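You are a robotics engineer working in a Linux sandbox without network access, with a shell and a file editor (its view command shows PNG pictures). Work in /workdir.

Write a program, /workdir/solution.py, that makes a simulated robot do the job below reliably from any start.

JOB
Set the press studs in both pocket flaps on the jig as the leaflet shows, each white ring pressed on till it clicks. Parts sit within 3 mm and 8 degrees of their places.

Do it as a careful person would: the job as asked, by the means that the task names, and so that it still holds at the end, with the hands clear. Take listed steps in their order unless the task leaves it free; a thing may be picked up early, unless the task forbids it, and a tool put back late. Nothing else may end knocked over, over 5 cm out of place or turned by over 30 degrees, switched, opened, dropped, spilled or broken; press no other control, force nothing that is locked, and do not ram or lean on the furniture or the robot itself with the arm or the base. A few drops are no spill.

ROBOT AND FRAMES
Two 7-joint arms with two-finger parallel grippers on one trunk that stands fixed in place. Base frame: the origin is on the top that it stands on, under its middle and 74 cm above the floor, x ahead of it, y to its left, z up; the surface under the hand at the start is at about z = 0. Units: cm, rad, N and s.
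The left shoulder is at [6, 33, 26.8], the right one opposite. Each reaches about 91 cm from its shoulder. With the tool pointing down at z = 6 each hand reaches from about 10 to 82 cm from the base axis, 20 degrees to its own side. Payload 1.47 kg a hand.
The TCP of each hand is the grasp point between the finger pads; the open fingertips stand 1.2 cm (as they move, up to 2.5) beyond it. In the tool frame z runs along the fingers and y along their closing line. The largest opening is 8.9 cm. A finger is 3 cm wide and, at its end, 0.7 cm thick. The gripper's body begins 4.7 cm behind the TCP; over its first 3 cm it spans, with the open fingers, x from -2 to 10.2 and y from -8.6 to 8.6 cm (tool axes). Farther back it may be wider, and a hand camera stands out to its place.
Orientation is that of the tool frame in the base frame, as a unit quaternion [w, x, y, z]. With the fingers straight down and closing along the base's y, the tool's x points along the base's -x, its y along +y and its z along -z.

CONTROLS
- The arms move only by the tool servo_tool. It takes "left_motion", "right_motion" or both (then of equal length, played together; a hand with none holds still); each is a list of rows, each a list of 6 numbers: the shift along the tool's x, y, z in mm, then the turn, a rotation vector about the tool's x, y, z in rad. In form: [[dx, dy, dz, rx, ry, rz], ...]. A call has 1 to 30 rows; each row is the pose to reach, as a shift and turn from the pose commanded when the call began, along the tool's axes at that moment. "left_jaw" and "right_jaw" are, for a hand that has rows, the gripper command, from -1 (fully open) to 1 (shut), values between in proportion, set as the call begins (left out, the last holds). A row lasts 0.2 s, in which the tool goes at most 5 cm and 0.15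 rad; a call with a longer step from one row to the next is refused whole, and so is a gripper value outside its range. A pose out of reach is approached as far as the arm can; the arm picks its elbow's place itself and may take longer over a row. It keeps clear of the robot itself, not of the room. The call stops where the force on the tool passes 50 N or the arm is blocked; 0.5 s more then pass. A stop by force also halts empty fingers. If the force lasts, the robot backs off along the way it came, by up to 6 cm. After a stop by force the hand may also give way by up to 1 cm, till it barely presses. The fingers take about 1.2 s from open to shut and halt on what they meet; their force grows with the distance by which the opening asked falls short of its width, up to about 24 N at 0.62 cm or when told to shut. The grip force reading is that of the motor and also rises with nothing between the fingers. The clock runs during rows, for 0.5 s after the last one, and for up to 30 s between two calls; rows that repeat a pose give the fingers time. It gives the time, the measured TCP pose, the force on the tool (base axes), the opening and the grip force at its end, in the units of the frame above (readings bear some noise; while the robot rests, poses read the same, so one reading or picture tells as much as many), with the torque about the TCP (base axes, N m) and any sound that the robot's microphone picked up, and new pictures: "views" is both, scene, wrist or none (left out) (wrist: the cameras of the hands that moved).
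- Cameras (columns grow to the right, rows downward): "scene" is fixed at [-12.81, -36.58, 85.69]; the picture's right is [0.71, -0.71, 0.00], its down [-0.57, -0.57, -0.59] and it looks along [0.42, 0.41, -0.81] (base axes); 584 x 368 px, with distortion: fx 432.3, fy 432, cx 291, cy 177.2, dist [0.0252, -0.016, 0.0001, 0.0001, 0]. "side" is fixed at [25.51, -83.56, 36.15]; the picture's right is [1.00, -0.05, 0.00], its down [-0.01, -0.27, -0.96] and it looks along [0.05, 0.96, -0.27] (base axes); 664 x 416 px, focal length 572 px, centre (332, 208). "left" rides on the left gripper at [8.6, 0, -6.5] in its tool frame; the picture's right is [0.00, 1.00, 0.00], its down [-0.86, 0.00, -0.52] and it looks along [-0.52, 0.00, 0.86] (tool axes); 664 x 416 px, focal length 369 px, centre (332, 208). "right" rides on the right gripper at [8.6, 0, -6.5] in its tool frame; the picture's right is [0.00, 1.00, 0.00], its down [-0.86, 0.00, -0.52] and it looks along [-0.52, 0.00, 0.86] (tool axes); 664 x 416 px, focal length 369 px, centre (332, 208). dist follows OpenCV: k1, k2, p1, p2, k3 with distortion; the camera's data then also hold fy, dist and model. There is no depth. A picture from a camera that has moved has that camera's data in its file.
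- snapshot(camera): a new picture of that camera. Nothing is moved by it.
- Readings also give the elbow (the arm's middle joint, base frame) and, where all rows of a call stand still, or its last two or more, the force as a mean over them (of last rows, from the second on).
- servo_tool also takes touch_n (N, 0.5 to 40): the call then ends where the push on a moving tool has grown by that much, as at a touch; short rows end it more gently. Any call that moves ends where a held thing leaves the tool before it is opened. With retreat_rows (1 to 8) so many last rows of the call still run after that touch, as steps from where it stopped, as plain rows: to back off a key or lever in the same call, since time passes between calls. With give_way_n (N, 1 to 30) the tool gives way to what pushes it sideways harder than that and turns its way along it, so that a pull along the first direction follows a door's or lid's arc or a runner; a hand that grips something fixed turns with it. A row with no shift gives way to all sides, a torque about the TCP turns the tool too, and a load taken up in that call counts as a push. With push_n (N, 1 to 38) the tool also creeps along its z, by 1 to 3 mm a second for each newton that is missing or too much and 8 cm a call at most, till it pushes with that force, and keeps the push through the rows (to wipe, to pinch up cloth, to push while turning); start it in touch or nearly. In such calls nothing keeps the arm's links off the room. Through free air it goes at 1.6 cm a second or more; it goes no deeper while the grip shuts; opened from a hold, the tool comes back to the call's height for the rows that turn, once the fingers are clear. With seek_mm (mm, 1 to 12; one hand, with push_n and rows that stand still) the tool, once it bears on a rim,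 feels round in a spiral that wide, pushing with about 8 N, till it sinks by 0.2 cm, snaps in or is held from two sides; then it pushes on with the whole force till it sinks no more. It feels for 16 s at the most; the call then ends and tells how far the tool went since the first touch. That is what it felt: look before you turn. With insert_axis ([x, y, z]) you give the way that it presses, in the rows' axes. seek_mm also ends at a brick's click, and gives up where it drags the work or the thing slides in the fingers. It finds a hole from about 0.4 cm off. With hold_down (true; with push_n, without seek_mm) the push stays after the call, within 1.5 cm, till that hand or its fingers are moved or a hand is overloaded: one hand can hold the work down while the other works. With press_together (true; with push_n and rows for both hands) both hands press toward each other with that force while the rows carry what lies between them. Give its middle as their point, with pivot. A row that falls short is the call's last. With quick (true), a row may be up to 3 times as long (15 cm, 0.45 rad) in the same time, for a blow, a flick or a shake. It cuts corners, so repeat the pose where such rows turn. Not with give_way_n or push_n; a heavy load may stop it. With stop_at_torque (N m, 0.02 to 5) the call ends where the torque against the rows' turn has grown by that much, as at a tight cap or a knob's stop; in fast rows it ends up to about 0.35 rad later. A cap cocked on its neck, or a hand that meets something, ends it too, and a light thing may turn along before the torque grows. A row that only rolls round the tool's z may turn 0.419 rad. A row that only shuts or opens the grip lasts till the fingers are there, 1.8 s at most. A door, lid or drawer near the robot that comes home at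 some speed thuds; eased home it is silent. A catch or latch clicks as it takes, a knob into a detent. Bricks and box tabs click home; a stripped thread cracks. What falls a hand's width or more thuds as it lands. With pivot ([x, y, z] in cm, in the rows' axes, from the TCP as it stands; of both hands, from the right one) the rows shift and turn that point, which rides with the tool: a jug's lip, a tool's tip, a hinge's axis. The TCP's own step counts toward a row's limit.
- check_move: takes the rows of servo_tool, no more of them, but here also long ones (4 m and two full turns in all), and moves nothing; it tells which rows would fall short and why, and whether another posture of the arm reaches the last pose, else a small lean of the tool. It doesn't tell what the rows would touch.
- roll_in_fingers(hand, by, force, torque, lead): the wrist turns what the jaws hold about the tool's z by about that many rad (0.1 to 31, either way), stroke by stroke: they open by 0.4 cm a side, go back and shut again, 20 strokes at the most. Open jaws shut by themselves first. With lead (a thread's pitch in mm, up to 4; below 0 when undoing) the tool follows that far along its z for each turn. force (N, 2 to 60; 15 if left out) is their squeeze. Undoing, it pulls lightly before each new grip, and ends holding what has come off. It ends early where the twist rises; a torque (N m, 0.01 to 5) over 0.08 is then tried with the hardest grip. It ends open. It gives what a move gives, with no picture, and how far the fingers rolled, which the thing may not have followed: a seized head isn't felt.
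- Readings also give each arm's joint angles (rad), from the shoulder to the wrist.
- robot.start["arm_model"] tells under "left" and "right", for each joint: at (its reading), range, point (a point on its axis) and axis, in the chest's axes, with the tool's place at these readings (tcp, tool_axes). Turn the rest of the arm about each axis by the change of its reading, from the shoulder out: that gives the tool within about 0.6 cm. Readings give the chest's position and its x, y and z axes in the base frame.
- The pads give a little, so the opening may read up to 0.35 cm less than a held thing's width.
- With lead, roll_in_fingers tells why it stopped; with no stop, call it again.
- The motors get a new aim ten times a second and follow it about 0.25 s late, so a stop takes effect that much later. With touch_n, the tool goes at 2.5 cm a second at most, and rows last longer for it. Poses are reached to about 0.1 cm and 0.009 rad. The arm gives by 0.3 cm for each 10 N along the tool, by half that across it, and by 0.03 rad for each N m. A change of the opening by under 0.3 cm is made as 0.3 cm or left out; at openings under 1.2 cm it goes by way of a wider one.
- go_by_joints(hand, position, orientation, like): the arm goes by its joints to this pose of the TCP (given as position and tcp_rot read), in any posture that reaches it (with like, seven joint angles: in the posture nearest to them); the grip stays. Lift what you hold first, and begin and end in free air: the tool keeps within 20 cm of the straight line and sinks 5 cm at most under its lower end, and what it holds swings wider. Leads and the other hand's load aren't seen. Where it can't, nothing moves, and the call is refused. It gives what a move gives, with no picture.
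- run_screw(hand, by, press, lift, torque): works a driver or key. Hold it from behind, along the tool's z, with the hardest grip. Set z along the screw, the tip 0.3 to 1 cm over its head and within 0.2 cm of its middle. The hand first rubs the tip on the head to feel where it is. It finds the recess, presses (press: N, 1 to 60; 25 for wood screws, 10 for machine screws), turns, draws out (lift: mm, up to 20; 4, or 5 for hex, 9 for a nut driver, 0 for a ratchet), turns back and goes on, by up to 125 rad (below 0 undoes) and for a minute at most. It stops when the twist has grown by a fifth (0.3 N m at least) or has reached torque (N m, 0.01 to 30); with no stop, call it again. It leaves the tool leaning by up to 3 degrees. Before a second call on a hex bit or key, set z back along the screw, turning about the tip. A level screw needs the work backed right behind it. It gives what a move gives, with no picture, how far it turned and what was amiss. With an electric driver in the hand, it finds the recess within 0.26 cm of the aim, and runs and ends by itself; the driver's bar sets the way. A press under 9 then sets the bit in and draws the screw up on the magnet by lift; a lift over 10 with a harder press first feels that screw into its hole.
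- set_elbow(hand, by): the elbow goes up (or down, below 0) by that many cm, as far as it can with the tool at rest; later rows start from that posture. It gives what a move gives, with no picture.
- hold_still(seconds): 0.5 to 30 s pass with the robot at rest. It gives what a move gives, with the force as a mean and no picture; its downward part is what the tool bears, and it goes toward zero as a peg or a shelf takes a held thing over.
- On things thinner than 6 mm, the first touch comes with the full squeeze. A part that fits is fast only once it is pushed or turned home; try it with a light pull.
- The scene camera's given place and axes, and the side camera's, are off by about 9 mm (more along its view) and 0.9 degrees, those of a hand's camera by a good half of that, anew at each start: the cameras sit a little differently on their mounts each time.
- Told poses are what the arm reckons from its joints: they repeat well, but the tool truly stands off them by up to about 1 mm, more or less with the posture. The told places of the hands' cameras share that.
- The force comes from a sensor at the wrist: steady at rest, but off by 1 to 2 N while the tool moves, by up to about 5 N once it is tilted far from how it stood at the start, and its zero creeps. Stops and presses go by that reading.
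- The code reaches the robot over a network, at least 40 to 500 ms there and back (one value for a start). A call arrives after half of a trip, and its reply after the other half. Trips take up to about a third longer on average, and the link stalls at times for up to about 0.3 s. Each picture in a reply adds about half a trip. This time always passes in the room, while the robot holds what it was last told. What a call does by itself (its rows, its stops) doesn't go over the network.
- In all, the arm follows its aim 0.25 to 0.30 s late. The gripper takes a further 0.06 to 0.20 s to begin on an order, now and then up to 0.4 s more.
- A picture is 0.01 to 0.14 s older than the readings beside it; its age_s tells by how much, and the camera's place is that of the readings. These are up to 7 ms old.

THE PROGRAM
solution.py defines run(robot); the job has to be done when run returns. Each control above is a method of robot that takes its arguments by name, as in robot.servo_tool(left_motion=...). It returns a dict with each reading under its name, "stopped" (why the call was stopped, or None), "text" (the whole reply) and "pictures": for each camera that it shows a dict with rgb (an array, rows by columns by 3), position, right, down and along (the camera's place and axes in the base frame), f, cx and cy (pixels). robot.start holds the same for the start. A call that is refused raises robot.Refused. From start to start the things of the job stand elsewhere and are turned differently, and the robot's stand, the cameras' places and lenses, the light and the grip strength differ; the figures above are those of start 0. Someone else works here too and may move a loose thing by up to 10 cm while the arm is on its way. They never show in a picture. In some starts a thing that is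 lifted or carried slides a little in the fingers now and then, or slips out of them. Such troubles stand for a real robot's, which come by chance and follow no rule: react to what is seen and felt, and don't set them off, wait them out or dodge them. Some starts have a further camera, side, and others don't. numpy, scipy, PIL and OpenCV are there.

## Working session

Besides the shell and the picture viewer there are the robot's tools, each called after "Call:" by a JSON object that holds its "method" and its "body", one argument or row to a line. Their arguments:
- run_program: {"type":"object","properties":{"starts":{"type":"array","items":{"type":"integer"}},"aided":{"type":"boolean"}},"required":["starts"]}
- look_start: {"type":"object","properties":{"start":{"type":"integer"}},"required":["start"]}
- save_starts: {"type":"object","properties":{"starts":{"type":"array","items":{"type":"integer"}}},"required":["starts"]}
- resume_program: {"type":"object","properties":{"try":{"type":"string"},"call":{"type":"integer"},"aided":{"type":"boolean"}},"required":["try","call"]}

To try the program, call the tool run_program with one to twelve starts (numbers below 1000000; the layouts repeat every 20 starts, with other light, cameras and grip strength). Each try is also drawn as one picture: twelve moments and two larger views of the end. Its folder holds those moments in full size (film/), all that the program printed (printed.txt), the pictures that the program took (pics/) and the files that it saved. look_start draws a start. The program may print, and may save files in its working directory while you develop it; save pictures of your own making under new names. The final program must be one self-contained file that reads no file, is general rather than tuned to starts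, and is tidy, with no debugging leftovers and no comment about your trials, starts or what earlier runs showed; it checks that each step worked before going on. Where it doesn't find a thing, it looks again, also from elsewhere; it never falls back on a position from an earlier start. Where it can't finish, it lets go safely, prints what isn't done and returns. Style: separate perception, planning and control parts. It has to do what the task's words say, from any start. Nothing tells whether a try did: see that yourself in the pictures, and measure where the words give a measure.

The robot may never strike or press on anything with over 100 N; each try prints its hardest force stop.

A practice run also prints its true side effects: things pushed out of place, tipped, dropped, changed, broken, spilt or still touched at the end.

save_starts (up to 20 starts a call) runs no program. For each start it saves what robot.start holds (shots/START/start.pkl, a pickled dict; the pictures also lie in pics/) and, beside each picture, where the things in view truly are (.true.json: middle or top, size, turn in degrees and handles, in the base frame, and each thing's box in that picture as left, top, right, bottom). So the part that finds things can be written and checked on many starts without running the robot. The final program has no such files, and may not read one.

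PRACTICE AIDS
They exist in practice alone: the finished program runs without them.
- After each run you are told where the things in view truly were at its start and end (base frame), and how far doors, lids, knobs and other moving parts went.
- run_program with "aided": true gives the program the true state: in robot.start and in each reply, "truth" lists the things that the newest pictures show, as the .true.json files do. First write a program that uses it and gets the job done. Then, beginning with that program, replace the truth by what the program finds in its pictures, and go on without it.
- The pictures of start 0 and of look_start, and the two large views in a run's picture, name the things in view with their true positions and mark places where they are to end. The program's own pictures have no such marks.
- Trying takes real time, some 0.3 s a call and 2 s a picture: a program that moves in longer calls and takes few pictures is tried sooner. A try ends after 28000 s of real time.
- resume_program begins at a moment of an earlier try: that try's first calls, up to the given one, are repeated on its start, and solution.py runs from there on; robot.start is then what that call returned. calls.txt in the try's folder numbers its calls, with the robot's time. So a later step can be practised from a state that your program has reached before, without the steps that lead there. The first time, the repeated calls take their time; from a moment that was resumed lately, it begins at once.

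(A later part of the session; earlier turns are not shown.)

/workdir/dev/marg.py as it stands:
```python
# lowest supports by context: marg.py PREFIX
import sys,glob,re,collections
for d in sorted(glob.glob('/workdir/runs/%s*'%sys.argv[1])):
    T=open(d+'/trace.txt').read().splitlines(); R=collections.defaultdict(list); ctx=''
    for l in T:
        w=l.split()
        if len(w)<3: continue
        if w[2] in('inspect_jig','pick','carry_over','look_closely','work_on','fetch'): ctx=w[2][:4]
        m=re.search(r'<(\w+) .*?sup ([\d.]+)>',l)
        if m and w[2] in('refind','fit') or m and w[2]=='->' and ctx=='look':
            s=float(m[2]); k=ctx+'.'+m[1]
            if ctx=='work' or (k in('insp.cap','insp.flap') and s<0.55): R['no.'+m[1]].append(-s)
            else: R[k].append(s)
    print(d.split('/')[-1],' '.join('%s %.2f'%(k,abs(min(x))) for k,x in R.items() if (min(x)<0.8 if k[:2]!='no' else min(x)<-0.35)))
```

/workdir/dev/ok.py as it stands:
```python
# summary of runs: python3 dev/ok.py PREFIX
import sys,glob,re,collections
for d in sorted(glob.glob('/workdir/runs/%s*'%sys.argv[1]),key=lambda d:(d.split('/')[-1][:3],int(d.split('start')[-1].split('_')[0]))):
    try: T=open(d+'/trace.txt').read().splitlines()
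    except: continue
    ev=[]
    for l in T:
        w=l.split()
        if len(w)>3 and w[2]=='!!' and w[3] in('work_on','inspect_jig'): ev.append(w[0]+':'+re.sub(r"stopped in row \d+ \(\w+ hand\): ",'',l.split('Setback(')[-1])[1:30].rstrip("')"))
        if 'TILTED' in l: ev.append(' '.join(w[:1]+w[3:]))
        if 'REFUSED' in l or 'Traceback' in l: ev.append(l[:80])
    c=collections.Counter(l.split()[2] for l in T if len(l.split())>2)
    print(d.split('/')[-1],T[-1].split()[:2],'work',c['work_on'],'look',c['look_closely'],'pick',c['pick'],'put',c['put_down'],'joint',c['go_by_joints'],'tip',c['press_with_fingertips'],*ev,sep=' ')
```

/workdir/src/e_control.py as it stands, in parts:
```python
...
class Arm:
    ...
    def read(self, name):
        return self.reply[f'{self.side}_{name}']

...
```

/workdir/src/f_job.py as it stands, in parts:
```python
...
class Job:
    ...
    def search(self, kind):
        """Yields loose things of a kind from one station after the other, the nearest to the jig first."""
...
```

Call:
{"method": "run_program", "body": {
  "starts": [50,51,53,54,55,56,57,58,59,60,61,62]
}}

```text
start 50: the program ran to its end; ended at 539 s after 307 calls; force stops 0; side effects: none; picture: runs/035_start50/film.png
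truly, at the start (base frame, cm): sewn pocket flap middle [37.2, 19.5, 2.4], turned -87.0 degrees; sewn pocket flap middle [37.2, -18.5, 2.4], turned -93.0 degrees; stud cap middle [24.1, 22.0, 1.6], turned -56.0 degrees; stud cap middle [16.2, 12.2, 1.6], turned 33.0 degrees; stud cap middle [45.5, 22.3, 1.6], turned 157.0 degrees; stud cap middle [29.8, 13.6, 1.6], turned 16.0 degrees; stud ring middle [20.7, -15.0, 1.9], turned -90.0 degrees; stud ring middle [20.7, -21.0, 1.9], turned -90.0 degrees; stud ring middle [26.7, -15.0, 1.9], turned -90.0 degrees; stud ring middle [26.7, -21.0, 1.9], turned -90.0 degrees; press stud leaflet middle [59.5, -2.2, 13.3], turned -91.0 degrees; press stud board middle [31.2, 0.5, 1.2], turned -90.0 degrees; stud jig middle [26.2, 0.5, 2.5], turned -90.0 degrees
truly, at the end (base frame, cm): sewn pocket flap middle [22.3, 0.5, 3.8], turned -90.0 degrees; sewn pocket flap middle [30.5, 0.5, 3.8], turned -90.0 degrees; stud cap middle [29.3, -2.7, 4.0], turned 73.0 degrees; stud cap middle [21.1, -2.7, 4.0], turned 64.0 degrees; stud cap middle [21.1, 3.7, 4.0], turned -153.0 degrees; stud cap middle [29.4, 3.7, 4.0], turned 56.0 degrees; stud ring middle [29.3, -2.7, 4.3], turned -90.0 degrees; stud ring middle [21.1, -2.7, 4.3], turned -90.0 degrees; stud ring middle [29.4, 3.7, 4.3], turned -87.0 degrees; stud ring middle [21.1, 3.7, 4.3], turned -91.0 degrees; stud jig middle [26.2, 0.5, 2.5], turned -90.0 degrees; press stud board middle [31.2, 0.5, 1.2], turned -90.0 degrees; press stud leaflet middle [59.5, -2.2, 13.3], turned -91.0 degrees
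All four press studs are set.

start 51: the program ran to its end; ended at 469 s after 310 calls; force stops 0; side effects: none; picture: runs/035_start51/film.png
truly, at the start (base frame, cm): sewn pocket flap middle [37.2, 9.5, 2.4], turned -87.0 degrees; sewn pocket flap middle [37.2, -28.5, 2.4], turned -93.0 degrees; stud cap middle [17.9, 2.4, 1.6], turned 131.0 degrees; stud cap middle [24.4, 17.3, 1.6], turned -85.0 degrees; stud cap middle [46.1, 0.0, 1.6], turned 120.0 degrees; stud cap middle [45.7, -12.0, 1.6], turned -176.0 degrees; stud ring middle [20.7, -25.0, 1.9], turned -90.0 degrees; stud ring middle [20.7, -31.0, 1.9], turned -90.0 degrees; stud ring middle [26.7, -25.0, 1.9], turned -90.0 degrees; stud ring middle [26.7, -31.0, 1.9], turned -90.0 degrees; ribbon reel middle [31.7, -81.0, 1.0], turned -75.0 degrees; press stud leaflet middle [59.3, -5.9, 13.3], turned -88.0 degrees; press stud board middle [31.2, -9.5, 1.2], turned -90.0 degrees; stud jig middle [26.2, -9.5, 2.5], turned -90.0 degrees
truly, at the end (base frame, cm): sewn pocket flap middle [30.6, -9.5, 3.8], turned -90.0 degrees; sewn pocket flap middle [22.2, -9.4, 3.8], turned -90.0 degrees; stud cap middle [29.5, -12.7, 4.0], turned -180.0 degrees; stud cap middle [21.0, -12.6, 4.0], turned -46.0 degrees; stud cap middle [29.5, -6.3, 4.0], turned 155.0 degrees; stud cap middle [21.0, -6.2, 4.0], turned -64.0 degrees; stud ring middle [21.0, -6.2, 4.3], turned -91.0 degrees; stud ring middle [21.0, -12.6, 4.3], turned -94.0 degrees; stud ring middle [29.5, -6.3, 4.3], turned -90.0 degrees; stud ring middle [29.5, -12.7, 4.3], turned -86.0 degrees; stud jig middle [26.2, -9.5, 2.5], turned -90.0 degrees; press stud board middle [31.2, -9.5, 1.2], turned -90.0 degrees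; press stud leaflet middle [59.3, -5.9, 13.3], turned -88.0 degrees
All four press studs are set.

start 53: the program ran to its end; ended at 572 s after 327 calls; force stops 0; side effects: none; picture: runs/035_start53/film.png
truly, at the start (base frame, cm): sewn pocket flap middle [42.2, 24.5, 2.4], turned -87.0 degrees; sewn pocket flap middle [42.2, -13.5, 2.4], turned -93.0 degrees; stud cap middle [18.6, -1.0, 0.7], turned -102.0 degrees; stud cap middle [24.0, 24.2, 1.6], turned -132.0 degrees; stud cap middle [36.2, 22.9, 1.6], turned 121.0 degrees; stud cap middle [45.4, 10.5, 1.6], turned 8.0 degrees; stud ring middle [25.7, -10.0, 1.9], turned -90.0 degrees; stud ring middle [25.7, -16.0, 1.9], turned -90.0 degrees; stud ring middle [31.7, -10.0, 1.9], turned -90.0 degrees; stud ring middle [31.7, -16.0, 1.9], turned -90.0 degrees; press stud leaflet middle [64.2, 3.9, 13.3], turned -92.0 degrees; press stud board middle [36.2, 5.5, 1.2], turned -90.0 degrees; stud jig middle [31.2, 5.5, 2.5], turned -90.0 degrees
truly, at the end (base frame, cm): sewn pocket flap middle [27.3, 5.5, 3.8], turned -91.0 degrees; sewn pocket flap middle [35.7, 5.6, 3.8], turned -90.0 degrees; stud cap middle [26.1, 8.7, 4.0], turned 58.0 degrees; stud cap middle [26.1, 2.3, 4.0], turned -21.0 degrees; stud cap middle [34.5, 2.4, 4.0], turned -165.0 degrees; stud cap middle [34.5, 8.8, 4.0], turned 118.0 degrees; stud ring middle [34.5, 2.4, 4.3], turned -90.0 degrees; stud ring middle [26.1, 2.3, 4.3], turned -89.0 degrees; stud ring middle [34.5, 8.8, 4.3], turned -90.0 degrees; stud ring middle [26.1, 8.7, 4.3], turned -88.0 degrees; stud jig middle [31.2, 5.5, 2.5], turned -90.0 degrees; press stud board middle [36.2, 5.5, 1.2], turned -90.0 degrees; press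 stud leaflet middle [64.2, 3.9, 13.3], turned -92.0 degrees
All four press studs are set.

start 54: the program ran to its end; ended at 509 s after 309 calls; force stops 0; side effects: none; picture: runs/035_start54/film.png
truly, at the start (base frame, cm): sewn pocket flap middle [37.2, 14.5, 2.4], turned -87.0 degrees; sewn pocket flap middle [37.2, -23.5, 2.4], turned -93.0 degrees; stud cap middle [24.6, 24.4, 1.6], turned -171.0 degrees; stud cap middle [12.8, -2.8, 0.7], turned 101.0 degrees; stud cap middle [29.4, 11.1, 1.6], turned 109.0 degrees; stud cap middle [40.2, 0.6, 1.6], turned -132.0 degrees; stud ring middle [20.7, -20.0, 1.9], turned -90.0 degrees; stud ring middle [20.7, -26.0, 1.9], turned -90.0 degrees; stud ring middle [26.7, -20.0, 1.9], turned -90.0 degrees; stud ring middle [26.7, -26.0, 1.9], turned -90.0 degrees; press stud leaflet middle [59.0, -5.6, 13.3], turned -89.0 degrees; stud jig middle [26.2, -4.5, 2.5], turned -90.0 degrees; press stud board middle [31.2, -4.5, 1.2], turned -90.0 degrees
truly, at the end (base frame, cm): sewn pocket flap middle [22.2, -4.6, 3.8], turned -90.0 degrees; sewn pocket flap middle [30.6, -4.5, 3.8], turned -90.0 degrees; stud cap middle [21.0, -1.4, 4.0], turned -133.0 degrees; stud cap middle [21.0, -7.7, 4.0], turned -101.0 degrees; stud cap middle [29.4, -7.6, 4.0], turned 144.0 degrees; stud cap middle [29.4, -1.2, 4.0], turned -72.0 degrees; stud ring middle [21.0, -1.4, 4.3], turned -93.0 degrees; stud ring middle [21.0, -7.7, 4.3], turned -87.0 degrees; stud ring middle [29.4, -1.2, 4.3], turned -90.0 degrees; stud ring middle [29.4, -7.6, 4.3], turned -87.0 degrees; stud jig middle [26.2, -4.5, 2.5], turned -90.0 degrees; press stud board middle [31.2, -4.5, 1.2], turned -90.0 degrees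; press stud leaflet middle [59.0, -5.6, 13.3], turned -89.0 degrees
All four press studs are set.

start 55: the program ran to its end; ended at 487 s after 313 calls; force stops 0; side effects: none; picture: runs/035_start55/film.png
truly, at the start (base frame, cm): sewn pocket flap middle [42.2, 24.5, 2.4], turned -87.0 degrees; sewn pocket flap middle [42.2, -13.5, 2.4], turned -93.0 degrees; stud cap middle [30.4, 33.8, 1.6], turned 77.0 degrees; stud cap middle [25.8, 31.0, 1.6], turned -117.0 degrees; stud cap middle [49.4, 13.2, 1.6], turned -98.0 degrees; stud cap middle [49.6, 20.4, 1.6], turned -149.0 degrees; stud ring middle [25.7, -10.0, 1.9], turned -90.0 degrees; stud ring middle [25.7, -16.0, 1.9], turned -90.0 degrees; stud ring middle [31.7, -10.0, 1.9], turned -90.0 degrees; stud ring middle [31.7, -16.0, 1.9], turned -90.0 degrees; press stud leaflet middle [64.2, 4.1, 13.3], turned -91.0 degrees; press stud board middle [36.2, 5.5, 1.2], turned -90.0 degrees; stud jig middle [31.2, 5.5, 2.5], turned -90.0 degrees
truly, at the end (base frame, cm): sewn pocket flap middle [27.3, 5.6, 3.8], turned -90.0 degrees; sewn pocket flap middle [35.6, 5.6, 3.8], turned -90.0 degrees; stud cap middle [26.1, 2.4, 4.0], turned -170.0 degrees; stud cap middle [26.1, 8.8, 4.0], turned -85.0 degrees; stud cap middle [34.4, 8.8, 4.0], turned -39.0 degrees; stud cap middle [34.4, 2.4, 4.0], turned -91.0 degrees; stud ring middle [34.4, 2.4, 4.3], turned -90.0 degrees; stud ring middle [26.1, 2.4, 4.3], turned -87.0 degrees; stud ring middle [34.4, 8.8, 4.3], turned -90.0 degrees; stud ring middle [26.1, 8.8, 4.3], turned -86.0 degrees; stud jig middle [31.2, 5.5, 2.5], turned -90.0 degrees; press stud board middle [36.2, 5.5, 1.2], turned -90.0 degrees; press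 stud leaflet middle [64.2, 4.1, 13.3], turned -91.0 degrees
All four press studs are set.

start 56: the program ran to its end; ended at 644 s after 344 calls; force stops 0; side effects: none; picture: runs/035_start56/film.png
truly, at the start (base frame, cm): sewn pocket flap middle [42.2, 4.5, 2.4], turned -87.0 degrees; sewn pocket flap middle [42.2, -33.5, 2.4], turned -93.0 degrees; stud cap middle [18.1, 6.3, 0.7], turned 149.0 degrees; stud cap middle [19.1, -22.8, 0.7], turned -34.0 degrees; stud cap middle [51.4, 2.2, 1.6], turned -163.0 degrees; stud cap middle [45.2, -11.2, 1.6], turned 83.0 degrees; stud ring middle [25.7, -30.0, 1.9], turned -90.0 degrees; stud ring middle [25.7, -36.0, 1.9], turned -90.0 degrees; stud ring middle [31.7, -30.0, 1.9], turned -90.0 degrees; stud ring middle [31.7, -36.0, 1.9], turned -90.0 degrees; press stud leaflet middle [64.6, -15.6, 13.3], turned -89.0 degrees; stud jig middle [31.2, -14.5, 2.5], turned -90.0 degrees; press stud board middle [36.2, -14.5, 1.2], turned -90.0 degrees
truly, at the end (base frame, cm): sewn pocket flap middle [35.6, -14.5, 3.8], turned -90.0 degrees; sewn pocket flap middle [27.2, -14.4, 3.8], turned -90.0 degrees; stud cap middle [26.0, -17.7, 4.0], turned -94.0 degrees; stud cap middle [26.0, -11.3, 4.0], turned -164.0 degrees; stud cap middle [34.5, -11.3, 4.0], turned 146.0 degrees; stud ring middle [34.4, -17.7, 4.3], turned -88.0 degrees; stud ring middle [26.0, -17.7, 4.3], turned -90.0 degrees; stud ring middle [34.5, -11.3, 4.3], turned -90.0 degrees; stud ring middle [26.0, -11.3, 4.3], turned -92.0 degrees; stud jig middle [31.2, -14.5, 2.5], turned -90.0 degrees; press stud board middle [36.2, -14.5, 1.2], turned -90.0 degrees; press stud leaflet middle [64.6, -15.6, 13.3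], turned -89.0 degrees
All four press studs are set.

start 57: the program ran to its end; ended at 690 s after 343 calls; force stops 0; side effects: none; picture: runs/035_start57/film.png
truly, at the start (base frame, cm): sewn pocket flap middle [42.2, 19.5, 2.4], turned -87.0 degrees; sewn pocket flap middle [42.2, -18.5, 2.4], turned -93.0 degrees; stud cap middle [16.6, -6.2, 0.7], turned 104.0 degrees; stud cap middle [19.2, -15.2, 1.0], turned 40.0 degrees; stud cap middle [49.5, 3.8, 1.6], turned 51.0 degrees; stud cap middle [46.4, -2.8, 1.6], turned 147.0 degrees; stud ring middle [25.7, -15.0, 1.9], turned -90.0 degrees; stud ring middle [25.7, -21.0, 1.9], turned -90.0 degrees; stud ring middle [31.7, -15.0, 1.9], turned -90.0 degrees; stud ring middle [31.7, -21.0, 1.9], turned -90.0 degrees; press stud board middle [36.2, 0.5, 1.2], turned -90.0 degrees; stud jig middle [31.2, 0.5, 2.5], turned -90.0 degrees; press stud leaflet middle [64.2, -3.3, 13.3], turned -91.0 degrees
truly, at the end (base frame, cm): sewn pocket flap middle [35.7, 0.6, 3.8], turned -90.0 degrees; sewn pocket flap middle [27.3, 0.6, 3.8], turned -91.0 degrees; stud cap middle [34.4, -2.6, 4.0], turned -172.0 degrees; stud cap middle [26.1, 3.8, 4.0], turned 103.0 degrees; stud cap middle [26.0, -2.6, 4.0], turned -131.0 degrees; stud cap middle [34.5, 3.8, 4.0], turned -142.0 degrees; stud ring middle [34.4, -2.6, 4.3], turned -87.0 degrees; stud ring middle [26.0, -2.6, 4.3], turned -90.0 degrees; stud ring middle [34.5, 3.8, 4.3], turned -87.0 degrees; stud ring middle [26.1, 3.8, 4.3], turned -90.0 degrees; stud jig middle [31.2, 0.5, 2.5], turned -90.0 degrees; press stud board middle [36.2, 0.5, 1.2], turned -90.0 degrees; press stud leaflet middle [64.2, -3.3, 13.3],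 turned -91.0 degrees
All four press studs are set.

start 58: the program ran to its end; ended at 468 s after 308 calls; force stops 0; side effects: none; picture: runs/035_start58/film.png
truly, at the start (base frame, cm): sewn pocket flap middle [42.2, 19.5, 2.4], turned -87.0 degrees; sewn pocket flap middle [42.2, -18.5, 2.4], turned -93.0 degrees; stud cap middle [18.8, 13.2, 0.7], turned -16.0 degrees; stud cap middle [19.0, 26.9, 0.7], turned -54.0 degrees; stud cap middle [51.4, 3.7, 1.6], turned 23.0 degrees; stud cap middle [31.4, 13.1, 1.6], turned 66.0 degrees; stud ring middle [25.7, -15.0, 1.9], turned -90.0 degrees; stud ring middle [25.7, -21.0, 1.9], turned -90.0 degrees; stud ring middle [31.7, -15.0, 1.9], turned -90.0 degrees; stud ring middle [31.7, -21.0, 1.9], turned -90.0 degrees; stud jig middle [31.2, 0.5, 2.5], turned -90.0 degrees; press stud board middle [36.2, 0.5, 1.2], turned -90.0 degrees; press stud leaflet middle [63.7, 0.5, 13.3], turned -90.0 degrees
truly, at the end (base frame, cm): sewn pocket flap middle [27.2, 0.6, 3.8], turned -90.0 degrees; sewn pocket flap middle [35.6, 0.5, 3.8], turned -90.0 degrees; stud cap middle [34.4, -2.7, 4.0], turned 147.0 degrees; stud cap middle [26.0, 3.8, 4.0], turned 128.0 degrees; stud cap middle [26.0, -2.6, 4.0], turned 35.0 degrees; stud cap middle [34.4, 3.7, 4.0], turned 114.0 degrees; stud ring middle [34.4, -2.7, 4.3], turned -93.0 degrees; stud ring middle [26.0, -2.6, 4.3], turned -90.0 degrees; stud ring middle [34.4, 3.7, 4.3], turned -90.0 degrees; stud ring middle [26.0, 3.8, 4.3], turned -89.0 degrees; stud jig middle [31.2, 0.5, 2.5], turned -90.0 degrees; press stud board middle [36.2, 0.5, 1.2], turned -90.0 degrees; press stud leaflet middle [63.7, 0.5, 13.3], turned -90.0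 degrees
All four press studs are set.

start 59: the program ran to its end; ended at 567 s after 320 calls; force stops 0; side effects: none; picture: runs/035_start59/film.png
truly, at the start (base frame, cm): sewn pocket flap middle [42.2, 19.5, 2.4], turned -87.0 degrees; sewn pocket flap middle [42.2, -18.5, 2.4], turned -93.0 degrees; stud cap middle [17.9, 15.5, 0.7], turned -108.0 degrees; stud cap middle [25.1, 12.4, 1.6], turned 100.0 degrees; stud cap middle [31.7, 22.0, 2.4], turned -90.0 degrees; stud cap middle [36.4, 20.3, 1.6], turned -86.0 degrees; stud ring middle [25.7, -15.0, 1.9], turned -90.0 degrees; stud ring middle [25.7, -21.0, 1.9], turned -90.0 degrees; stud ring middle [31.7, -15.0, 1.9], turned -90.0 degrees; stud ring middle [31.7, -21.0, 1.9], turned -90.0 degrees; stud jig middle [31.2, 0.5, 2.5], turned -90.0 degrees; press stud board middle [36.2, 0.5, 1.2], turned -90.0 degrees; press stud leaflet middle [64.4, -2.0, 13.3], turned -91.0 degrees
truly, at the end (base frame, cm): sewn pocket flap middle [27.3, 0.5, 3.8], turned -90.0 degrees; sewn pocket flap middle [35.5, 0.4, 3.8], turned -90.0 degrees; stud cap middle [26.1, -2.7, 4.0], turned 11.0 degrees; stud cap middle [34.4, 3.6, 4.0], turned -71.0 degrees; stud cap middle [26.1, 3.7, 4.0], turned 100.0 degrees; stud cap middle [34.4, -2.8, 4.0], turned -3.0 degrees; stud ring middle [34.4, -2.8, 4.3], turned -90.0 degrees; stud ring middle [26.1, -2.7, 4.3], turned -93.0 degrees; stud ring middle [34.4, 3.6, 4.3], turned -88.0 degrees; stud ring middle [26.1, 3.7, 4.3], turned -90.0 degrees; stud jig middle [31.2, 0.5, 2.5], turned -90.0 degrees; press stud board middle [36.2, 0.5, 1.2], turned -90.0 degrees; press stud leaflet middle [64.4, -2.0, 13.3], turned -91.0 degrees
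All four press studs are set.

start 60: the program ran to its end; ended at 723 s after 429 calls; force stops 0; side effects: none; picture: runs/035_start60/film.png
truly, at the start (base frame, cm): sewn pocket flap middle [37.2, 14.5, 2.4], turned -87.0 degrees; sewn pocket flap middle [37.2, -23.5, 2.4], turned -93.0 degrees; stud cap middle [19.3, 22.8, 1.6], turned 38.0 degrees; stud cap middle [11.2, -12.9, 0.7], turned 34.0 degrees; stud cap middle [26.7, 17.0, 2.4], turned -90.0 degrees; stud cap middle [43.7, 13.9, 1.6], turned 101.0 degrees; stud ring middle [20.7, -20.0, 1.9], turned -90.0 degrees; stud ring middle [20.7, -26.0, 1.9], turned -90.0 degrees; stud ring middle [26.7, -20.0, 1.9], turned -90.0 degrees; stud ring middle [26.7, -26.0, 1.9], turned -90.0 degrees; press stud leaflet middle [58.9, -5.2, 13.3], turned -91.0 degrees; stud jig middle [26.2, -4.5, 2.5], turned -90.0 degrees; press stud board middle [31.2, -4.5, 1.2], turned -90.0 degrees
truly, at the end (base frame, cm): sewn pocket flap middle [22.2, -4.3, 3.8], turned -90.0 degrees; sewn pocket flap middle [30.5, -4.6, 3.8], turned -90.0 degrees; stud cap middle [21.0, -7.6, 4.0], turned 158.0 degrees; stud cap middle [21.0, -1.2, 4.0], turned 111.0 degrees; stud cap middle [29.4, -1.3, 4.0], turned -44.0 degrees; stud cap middle [29.3, -7.7, 4.0], turned 156.0 degrees; stud ring middle [29.3, -7.7, 4.3], turned -86.0 degrees; stud ring middle [21.0, -7.6, 4.3], turned -90.0 degrees; stud ring middle [29.4, -1.3, 4.3], turned -90.0 degrees; stud ring middle [21.0, -1.2, 4.3], turned -89.0 degrees; stud jig middle [26.2, -4.5, 2.5], turned -90.0 degrees; press stud board middle [31.2, -4.5, 1.2], turned -90.0 degrees; press stud leaflet middle [58.9, -5.2, 13.3], turned -91.0 degrees
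Trying again: stopped in row 7 (right hand): the held thing left the tool; the commanded pose is now the measured one
Trying again: stopped in row 7 (right hand): the held thing left the tool; the commanded pose is now the measured one
Trying again: stopped in row 10 (right hand): the held thing left the tool; the commanded pose is now the measured one
All four press studs are set.

start 61: the program ran to its end; ended at 463 s after 310 calls; force stops 0; side effects: none; picture: runs/035_start61/film.png
truly, at the start (base frame, cm): sewn pocket flap middle [37.2, 14.5, 2.4], turned -87.0 degrees; sewn pocket flap middle [37.2, -23.5, 2.4], turned -93.0 degrees; stud cap middle [23.3, 14.8, 1.6], turned -80.0 degrees; stud cap middle [11.7, 8.9, 0.7], turned 110.0 degrees; stud cap middle [29.5, 12.4, 1.6], turned -6.0 degrees; stud cap middle [43.0, -5.5, 1.6], turned 173.0 degrees; stud ring middle [20.7, -20.0, 1.9], turned -90.0 degrees; stud ring middle [20.7, -26.0, 1.9], turned -90.0 degrees; stud ring middle [26.7, -20.0, 1.9], turned -90.0 degrees; stud ring middle [26.7, -26.0, 1.9], turned -90.0 degrees; press stud leaflet middle [58.7, -4.5, 13.3], turned -90.0 degrees; stud jig middle [26.2, -4.5, 2.5], turned -90.0 degrees; press stud board middle [31.2, -4.5, 1.2], turned -90.0 degrees
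truly, at the end (base frame, cm): sewn pocket flap middle [22.2, -4.5, 3.8], turned -90.0 degrees; sewn pocket flap middle [30.6, -4.5, 3.8], turned -89.0 degrees; stud cap middle [21.0, -1.3, 4.0], turned -42.0 degrees; stud cap middle [21.0, -7.7, 4.0], turned -169.0 degrees; stud cap middle [29.4, -7.8, 4.0], turned 27.0 degrees; stud cap middle [29.4, -1.3, 4.0], turned -116.0 degrees; stud ring middle [21.0, -1.3, 4.3], turned -93.0 degrees; stud ring middle [21.0, -7.7, 4.3], turned -87.0 degrees; stud ring middle [29.4, -1.3, 4.3], turned -88.0 degrees; stud ring middle [29.4, -7.8, 4.3], turned -90.0 degrees; stud jig middle [26.2, -4.5, 2.5], turned -90.0 degrees; press stud board middle [31.2, -4.5, 1.2], turned -90.0 degrees; press stud leaflet middle [58.7, -4.5, 13.3], turned -90.0 degrees
All four press studs are set.

start 62: the program ran to its end; ended at 482 s after 293 calls; force stops 0; side effects: none; picture: runs/035_start62/film.png
truly, at the start (base frame, cm): sewn pocket flap middle [42.2, 19.5, 2.4], turned -87.0 degrees; sewn pocket flap middle [42.2, -18.5, 2.4], turned -93.0 degrees; stud cap middle [18.5, -0.7, 0.7], turned -18.0 degrees; stud cap middle [28.6, 27.6, 1.6], turned -31.0 degrees; stud cap middle [49.3, 17.0, 1.6], turned 178.0 degrees; stud cap middle [49.3, 10.3, 1.6], turned 168.0 degrees; stud ring middle [25.7, -15.0, 1.9], turned -90.0 degrees; stud ring middle [25.7, -21.0, 1.9], turned -90.0 degrees; stud ring middle [31.7, -15.0, 1.9], turned -90.0 degrees; stud ring middle [31.7, -21.0, 1.9], turned -90.0 degrees; stud jig middle [31.2, 0.5, 2.5], turned -90.0 degrees; press stud board middle [36.2, 0.5, 1.2], turned -90.0 degrees; press stud leaflet middle [63.5, 1.5, 13.3], turned -90.0 degrees
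truly, at the end (base frame, cm): sewn pocket flap middle [27.3, 0.6, 3.8], turned -91.0 degrees; sewn pocket flap middle [35.7, 0.6, 3.8], turned -90.0 degrees; stud cap middle [26.1, -2.7, 4.0], turned 132.0 degrees; stud cap middle [26.1, 3.8, 4.0], turned 9.0 degrees; stud cap middle [34.5, -2.7, 4.0], turned -131.0 degrees; stud cap middle [34.5, 3.7, 4.0], turned -133.0 degrees; stud ring middle [34.5, -2.7, 4.3], turned -92.0 degrees; stud ring middle [26.1, -2.7, 4.3], turned -90.0 degrees; stud ring middle [34.5, 3.7, 4.3], turned -88.0 degrees; stud ring middle [26.1, 3.8, 4.3], turned -90.0 degrees; stud jig middle [31.2, 0.5, 2.5], turned -90.0 degrees; press stud board middle [36.2, 0.5, 1.2], turned -90.0 degrees; press stud leaflet middle [63.5, 1.5, 13.3], turned -90.0 degrees
All four press studs are set.
```

```bash
cd /workdir; python3 dev/ok.py 035 | cut -c1-220; for d in runs/035* runs/030*; do echo -n "$(grep -c snap $d/trace.txt) "; done; echo; cat runs/03[05]*/trace.txt | grep "servo_tool" | sed 's/.*\] *\(None\|stopped[^;]*;[^[]*\)//' | grep -v "^ *$" | sed 's/.*TOUCH//; s/^ *[0-9]* *[0-9]* *servo_tool.*asked//' | sort | uniq -c | sort -rn | head; python3 dev/marg.py 035 | cut -c1-150
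```

```text
035_start50 ['306', '535'] work 10 look 10 pick 10 put 0 joint 7 tip 0
035_start51 ['309', '466'] work 10 look 10 pick 10 put 0 joint 7 tip 0
035_start53 ['326', '568'] work 10 look 12 pick 10 put 0 joint 7 tip 0
035_start54 ['308', '505'] work 10 look 10 pick 10 put 0 joint 6 tip 0
035_start55 ['312', '483'] work 10 look 10 pick 10 put 0 joint 8 tip 0
035_start56 ['343', '639'] work 11 look 11 pick 11 put 0 joint 8 tip 0
035_start57 ['342', '685'] work 10 look 12 pick 11 put 1 joint 5 tip 0
035_start58 ['307', '464'] work 10 look 10 pick 10 put 0 joint 4 tip 0
035_start59 ['319', '563'] work 10 look 12 pick 10 put 0 joint 5 tip 0
035_start60 ['428', '719'] work 14 look 14 pick 14 put 0 joint 8 tip 0 33:the held thing left the tool; 54:the held thing left the tool; 242:the held thing left the tool;
035_start61 ['309', '460'] work 10 look 10 pick 10 put 0 joint 6 tip 0
035_start62 ['292', '478'] work 10 look 10 pick 10 put 0 joint 3 tip 0
4 4 4 4 4 4 4 4 4 4 4 4 4 4 4 4 4 4 4 
     76  snap
035_start50 insp.flap 0.73 carr.ring 0.63 fetc.jig 0.41
035_start51 insp.jig 0.46 insp.flap 0.69 carr.ring 0.61 fetc.jig 0.35
035_start53 no.cap 0.50 insp.flap 0.71 carr.ring 0.56
035_start54 insp.jig 0.42 insp.flap 0.67 carr.ring 0.62 fetc.jig 0.68
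035_start55 insp.jig 0.43 fetc.jig 0.28 carr.ring 0.68
035_start56 insp.jig 0.73 fetc.jig 0.45 insp.flap 0.65 carr.ring 0.61
035_start57 insp.jig 0.67 insp.cap 0.55 no.cap 0.51 carr.ring 0.55
035_start58 insp.jig 0.51 no.cap 0.44 insp.flap 0.74 carr.ring 0.59
035_start59 no.cap 0.46 insp.flap 0.72 carr.ring 0.53
035_start60 insp.jig 0.41 insp.cap 0.65 insp.flap 0.70 carr.ring 0.55 fetc.jig 0.28
035_start61 insp.jig 0.47 insp.flap 0.71 carr.ring 0.58 fetc.jig 0.14
035_start62 insp.flap 0.77 carr.ring 0.54
```

View /workdir/runs/035_start56/film.png

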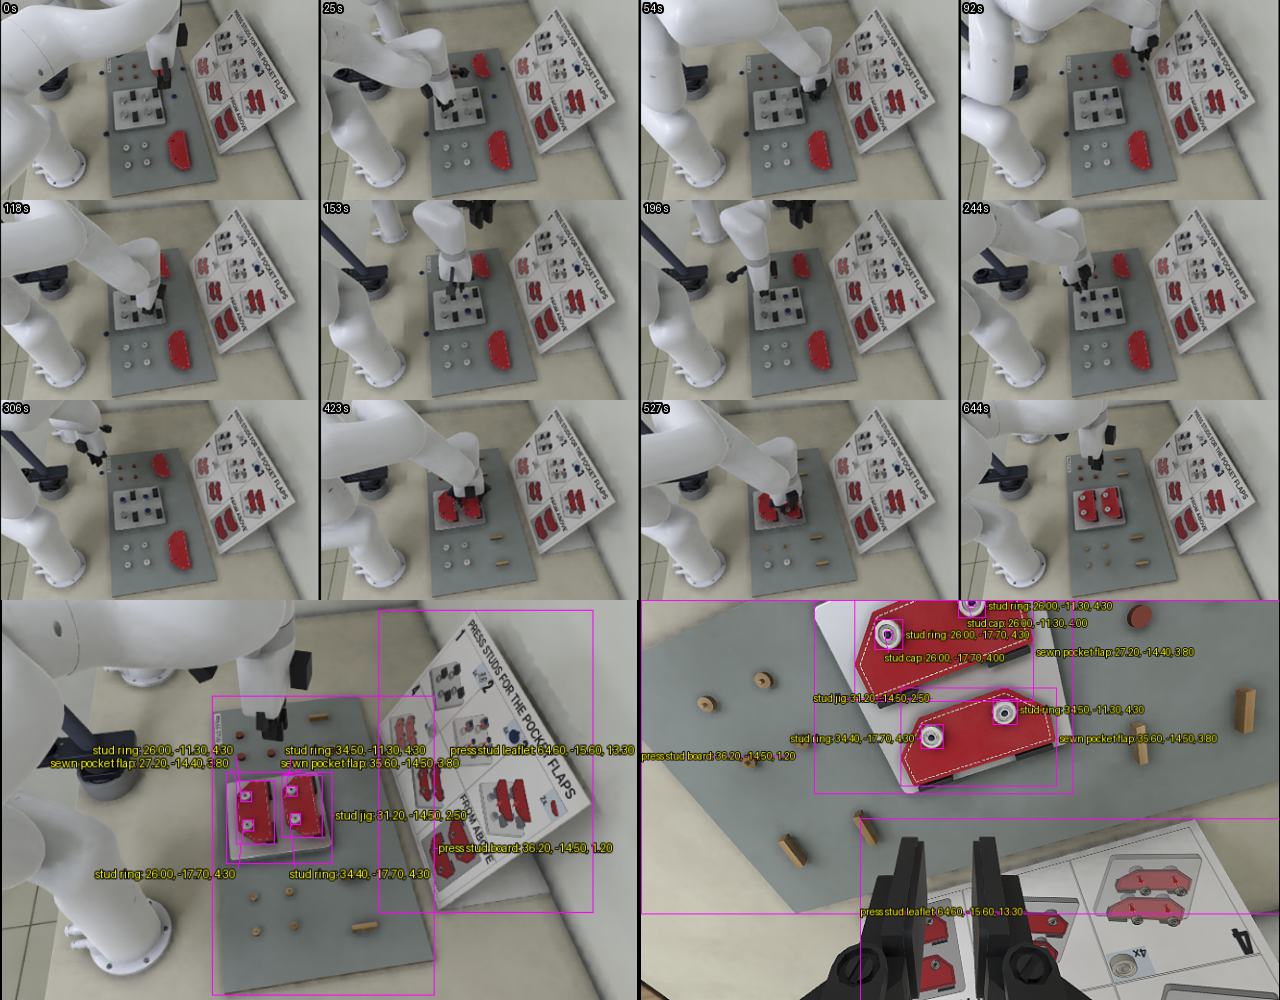

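```bash
cd /workdir; cat > dev/rep.py <<'EOF'
# show work_on rounds that brought no progress although no setback was raised
import sys,glob,re
for d in sorted(glob.glob('/workdir/runs/%s*'%sys.argv[1])):
    T=open(d+'/trace.txt').read().splitlines(); S=[i for i,l in enumerate(T) if ' state ' in l]
    for a,b in zip(S,S[1:]):
        n=[len(T[i].split()[3].replace('-','')) for i in (a,b)]
        if n[1]<=n[0] and not any('!! work_on' in l for l in T[a:b]):
            print('==',d[14:],T[a].split()[3],T[b].split()[3])
            for l in T[a:b]:
                if re.search('work_on|pick <|grip|refind|lower_to|servo_tool|   -> -?\d',l): print(re.sub(r' +',' ',re.sub(r' el \[.*?\]|stopped in row .*',' ',l))[:150])
EOF
python3 dev/rep.py 035
```

```text
== 035_start56 cc-------- cc--------
 69 126 work_on the near left cap
 94 172 pick <cap [ 19.19 -22.76 0.26] yaw -137 tilt 7.8 sup 0.92> <grasp [ 18.21 -22.77 3. ] y-180 l-0 open 1.6 cost 0.0>
 97 177 refind [v28] <cap [ 19.2 -22.77 0.26] yaw -137 tilt 7.8 sup 0.90> step [-0. 0.02 -0. 0. -0. 0. ]
 99 184 servo_tool left [18.31, -22.74, 3.03] F [-0.2, 0.6, 0.3] w 0.49 26.0 None 
100 186 grip [0.89 0. 2.77] axis [ 0. 0. -1.]
103 196 refind [v29] <cap [ 26.09 -11.24 6.49] yaw 0 tilt 0.2 sup 0.83> step [ 0.01 0.01 0.27 -0. 0. -0. ]
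103 196 grip [0.88 0.01 2.5 ] axis [-0. 0. -1.]
103 196 lower_to [ 27.01 -11.25 6.05] y-0 l-0 0.80 0.40
105 201 servo_tool left [27.08, -11.29, 6.52] F [0.0, 0.3, -0.1] w 0.49 25.4 
105 201 -> 0.47
106 202 servo_tool left [27.08, -11.29, 6.51] F [0.0, 0.5, -0.2] w 1.39 0.1 None 
112 212 refind [v30 v31] <cap [ 26.46 -11.23 3.63] yaw -0 tilt 1.9 sup 0.99> step [ 0.33 0.01 0.08 0.02 -0.02 -0. ]
112 212 refind [v30 v31] <cap [ 34.51 -11.31 3.57] yaw -0 tilt 0.5 sup 1.00> step [-0.02 -0.06 0.02 0. 0.01 0. ]
112 212 refind [v30 v31] <cap [ 34.49 -17.64 3.58] yaw -0 tilt 1.2 sup 1.00> step [-0.03 0.01 0.03 0.01 -0.01 0. ]
== 035_start60 cc-------- cc--------
125 205 work_on the near left cap
139 223 pick <cap [ 11.15 -12.8 0.15] yaw -0 tilt 0.0 sup 1.00> <grasp [ 11.84 -13.38 2.9 ] y-40 l-0 open 1.6 cost 0.0>
142 228 refind [v41] <cap [ 11.16 -12.82 0.15] yaw -0 tilt 0.0 sup 1.00> step [ 0.01 -0.02 -0. 0. 0. 0. ]
144 236 servo_tool right [11.84, -13.41, 2.91] F [-0.6, 0.2, 0.4] w 0.48 21.0 None 
145 238 grip [0.91 0. 2.76] axis [ 0. 0. -1.]
147 241 refind [v42] <cap [21.1 -1.16 6.28] yaw -1 tilt 0.1 sup 1.00> step [ 0. 0.02 -0. -0. -0. -0. ]
147 241 grip [0.91 0.02 2.76] axis [ 0. 0. -1.]
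147 241 lower_to [21.93 -1.24 6.31] y-0 l-0 0.80 0.40
149 246 servo_tool right [22.0, -1.23, 6.3] F [-0.3, 0.4, 0.3] w 0.48 21.3 
149 246 -> -0.01
150 247 servo_tool right [22.0, -1.23, 6.3] F [-0.2, 0.4, 0.0] w 1.4 0.0 None 
157 258 refind [v43 v44] <cap [21.32 -1.04 3.64] yaw -0 tilt 3.3 sup 0.86> step [ 0.26 0.17 0.09 0.03 -0.05 0. ]
157 258 refind [v43 v44] <cap [29.46 -1.22 3.54] yaw -0 tilt 0.8 sup 1.00> step [-0. 0.04 -0.01 -0.01 0.01 0. ]
157 258 refind [v43 v44] <cap [29.39 -7.64 3.55] yaw -0 tilt 2.5 sup 1.00> step [-0.03 0.02 -0. 0.02 0.04 0. ]/workdir/dev/rep.py:10: SyntaxWarning: invalid escape sequence '\d'
  if re.search('work_on|pick <|grip|refind|lower_to|servo_tool|   -> -?\d',l): print(re.sub(r' +',' ',re.sub(r' el \[.*?\]|stopped in row .*',' ',l))[:150])
```

```bash
cd /workdir; wc -l src/*.py; cat src/a_head.py src/b_model.py
```

```text
   94 src/a_head.py
   89 src/b_model.py
  370 src/c_perception.py
  377 src/d_planning.py
  137 src/e_control.py
  477 src/f_job.py
 1544 total
"""Sets the press studs in both pocket flaps: caps into the dies, flaps over the prongs, rings pressed on.

Lengths are in cm, angles in rad, forces in N. A pose is a 4 x 4 matrix in the base frame.
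"""
import copy
from contextlib import suppress
from itertools import product

import cv2
import numpy as np
from scipy.ndimage import gaussian_filter1d, map_coordinates
from scipy.spatial.transform import Rotation


# ======================================================================================================
# Geometry
# ======================================================================================================

def wrap(angle):
    return (angle + np.pi) % (2 * np.pi) - np.pi


def make_pose(position=(0, 0, 0), turn=(0, 0, 0)):
    pose = np.eye(4)
    pose[:3, :3] = Rotation.from_rotvec(turn).as_matrix()
    pose[:3, 3] = position
    return pose


def level_pose(position, yaw=0.0):
    return make_pose(position, (0, 0, yaw))


def pose_step(origin, pose):
    """Shift and rotation vector that lead from origin to pose, in origin's axes."""
    step = np.linalg.solve(origin, pose)
    return np.r_[step[:3, 3], Rotation.from_matrix(step[:3, :3]).as_rotvec()]


def stepped(pose, step):
    return pose @ make_pose(step[:3], step[3:])


def apply(pose, points):
    return np.asarray(points, float) @ pose[:3, :3].T + pose[:3, 3]


def yaw_of(pose):
    """Turn about the vertical, read from the y axis so that a lean about that axis does not change it."""
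    return np.arctan2(-pose[0, 1], pose[1, 1])


def tilt_of(pose):
    return np.arccos(np.clip(pose[2, 2], -1, 1))


def distance(a, b):
    """Distance seen from above."""
    return np.hypot(a[0] - b[0], a[1] - b[1])


def tool_pose(position, yaw, lean=0.0, bank=0.0):
    """Fingers down. At yaw 0 they close along y, the camera toward the robot; lean raises the camera's side."""
    return level_pose(position, yaw) @ make_pose(turn=(bank, 0, 0)) @ make_pose(turn=(0, np.pi + lean, 0))


def lean_of(tool):
    return np.arctan2(tool[2, 0], -tool[2, 2])


def bank_of(tool):
    return np.arcsin(tool[2, 1])


def shifted(pose, shift):
    return make_pose(shift) @ pose


def at_least(pose, height):
    return shifted(pose, (0, 0, max(height - pose[2, 3], 0)))


def box(xs, ys, zs):
    return np.array([(x, y, z) for x in xs for y in ys for z in zs], float)


def circle(radius, z, centre=(0, 0), corners=36):
    angles = np.arange(corners) * 2 * np.pi / corners
    return np.c_[centre[0] + radius * np.cos(angles), centre[1] + radius * np.sin(angles), np.full(corners, z)]


def lathe(*profile):
    return np.vstack([circle(radius, z) for radius, z in profile])


# ======================================================================================================
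# The things, by their dimensions
# ======================================================================================================

FULL_OPENING = 8.89

# The jig's frame lies on the bench under the middle of its plate, x pointing from the dies to their stops.
BOARD_TOP, PLATE_TOP, DIE_TOP = 0.9, 2.3, 3.5
DIE_ROWS = (3.2, -5.2)
HOLE_SPAN = 3.2
DIES = [(x, y) for x in DIE_ROWS for y in (HOLE_SPAN, -HOLE_SPAN)]
FLAP_RAILS = [(11, 19), (11, -19)]

# A cap's frame lies in the middle of its head, z along the prong. A ring's lies in its middle, z toward the
# grooved face. A flap's lies in its middle, x toward the straight edge.
CAP_RADIUS, CAP_BOTTOM, CAP_FACE, CAP_TIP, PRONG_RADIUS = 0.99, -0.25, 0.08, 1.15, 0.24
RING_RADIUS, RING_HALF = 0.945, 0.39
FLAP_HALF_WIDTH, FLAP_HALF_LENGTH, FLAP_HALF, FLAP_HOLES = 2.935, 6.72, 0.12, -1.215
FLAP_CORNERS = [(x, side * y) for side in (1, -1)
                for x, y in ((FLAP_HALF_WIDTH, FLAP_HALF_LENGTH), (-0.165, FLAP_HALF_LENGTH), (-FLAP_HALF_WIDTH, 3.81))]

SEAT_HEIGHT = {'cap': 3.55, 'ring': 4.28, 'flap': 3.74}


class Outline:
    """Convex solids whose common outline shows as a step in a colour channel.

    Polarity is +1 where the channel is higher outside, -1 where it is higher inside, 0 where it may be either.
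    Face is +1 or -1 for an outline that shows only from that side along the thing's z.
    """

    def __init__(self, solids, channel, polarity, face=0):
        self.solids, self.channel, self.polarity, self.face = solids, channel, polarity, face


def rest_solids(x, y):
    ys = np.sign(y) * np.array([3.0, 6.38])
    return [box((x + 2.79, x + 4.32), ys, (PLATE_TOP, 3.58)), box((x + 4.32, x + 4.78), ys, (PLATE_TOP, 4.1))]


def prong_solid(foot):
    return lathe((PRONG_RADIUS, foot), (PRONG_RADIUS, 0.85), (0.1, CAP_TIP))


SHAPES = {
    'jig': ([Outline([solid for die in DIES for solid in rest_solids(*die)], 'light', 1)]
            + [Outline([circle(1.3, DIE_TOP, die)], 'light', 0) for die in DIES]),
    'cap': [Outline([lathe((0.3, CAP_BOTTOM), (0.7, -0.19), (CAP_RADIUS, -0.08), (CAP_RADIUS, CAP_FACE)),
                     prong_solid(CAP_FACE)], 'blue', -1)],
    'prong': [Outline([prong_solid(0.3)], 'blue', -1)],
    'ring': [Outline([lathe((RING_RADIUS, -RING_HALF), (RING_RADIUS, 0.31), (0.87, RING_HALF))], 'light', 0),
             Outline([circle(0.69, RING_HALF)], 'light', 1, face=1),
             Outline([circle(0.40, 0.28)], 'light', -1, face=1),
             Outline([circle(0.275, 0.28)], 'light', 1, face=1),
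             Outline([circle(0.325, -RING_HALF)], 'light', 1, face=-1)],
    'flap': ([Outline([np.array([(x, y, z) for x, y in FLAP_CORNERS for z in (-FLAP_HALF, FLAP_HALF)])], 'red', -1)]
             + [Outline([circle(0.24, 0, (FLAP_HOLES, y))], 'red', 1) for y in (HOLE_SPAN, -HOLE_SPAN)]),
}


def fingertip_reach(opening):
    """How far the fingertips stand beyond the TCP."""
    return np.interp(opening, [0, 0.8, 2, 3.1, 4.4, 5.8, 7.3, 8.9], [2.43, 2.49, 2.5, 2.45, 2.35, 2.13, 1.76, 1.23])


class Body:
    """A thing at a pose. Slack tells how far the pose may be off, along and about its own axes.

    Support is the share of its outline that pictures bear out, evidence the points borne out less the others.
    """

    def __init__(self, kind, pose, slack=(0, 0, 0, 0, 0, 0), support=0.0):
        self.kind, self.pose, self.slack = kind, pose, np.array(slack, float)
        self.support, self.evidence = support, 0

    @property
    def position(self):
        return self.pose[:3, 3]

    @property
    def solids(self):
        return [apply(self.pose, solid) for solid in SHAPES[self.kind][0].solids]

    @property
    def underside(self):
        """How far below its position it rests."""
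        return self.position[2] - np.vstack(self.solids)[:, 2].min()
```

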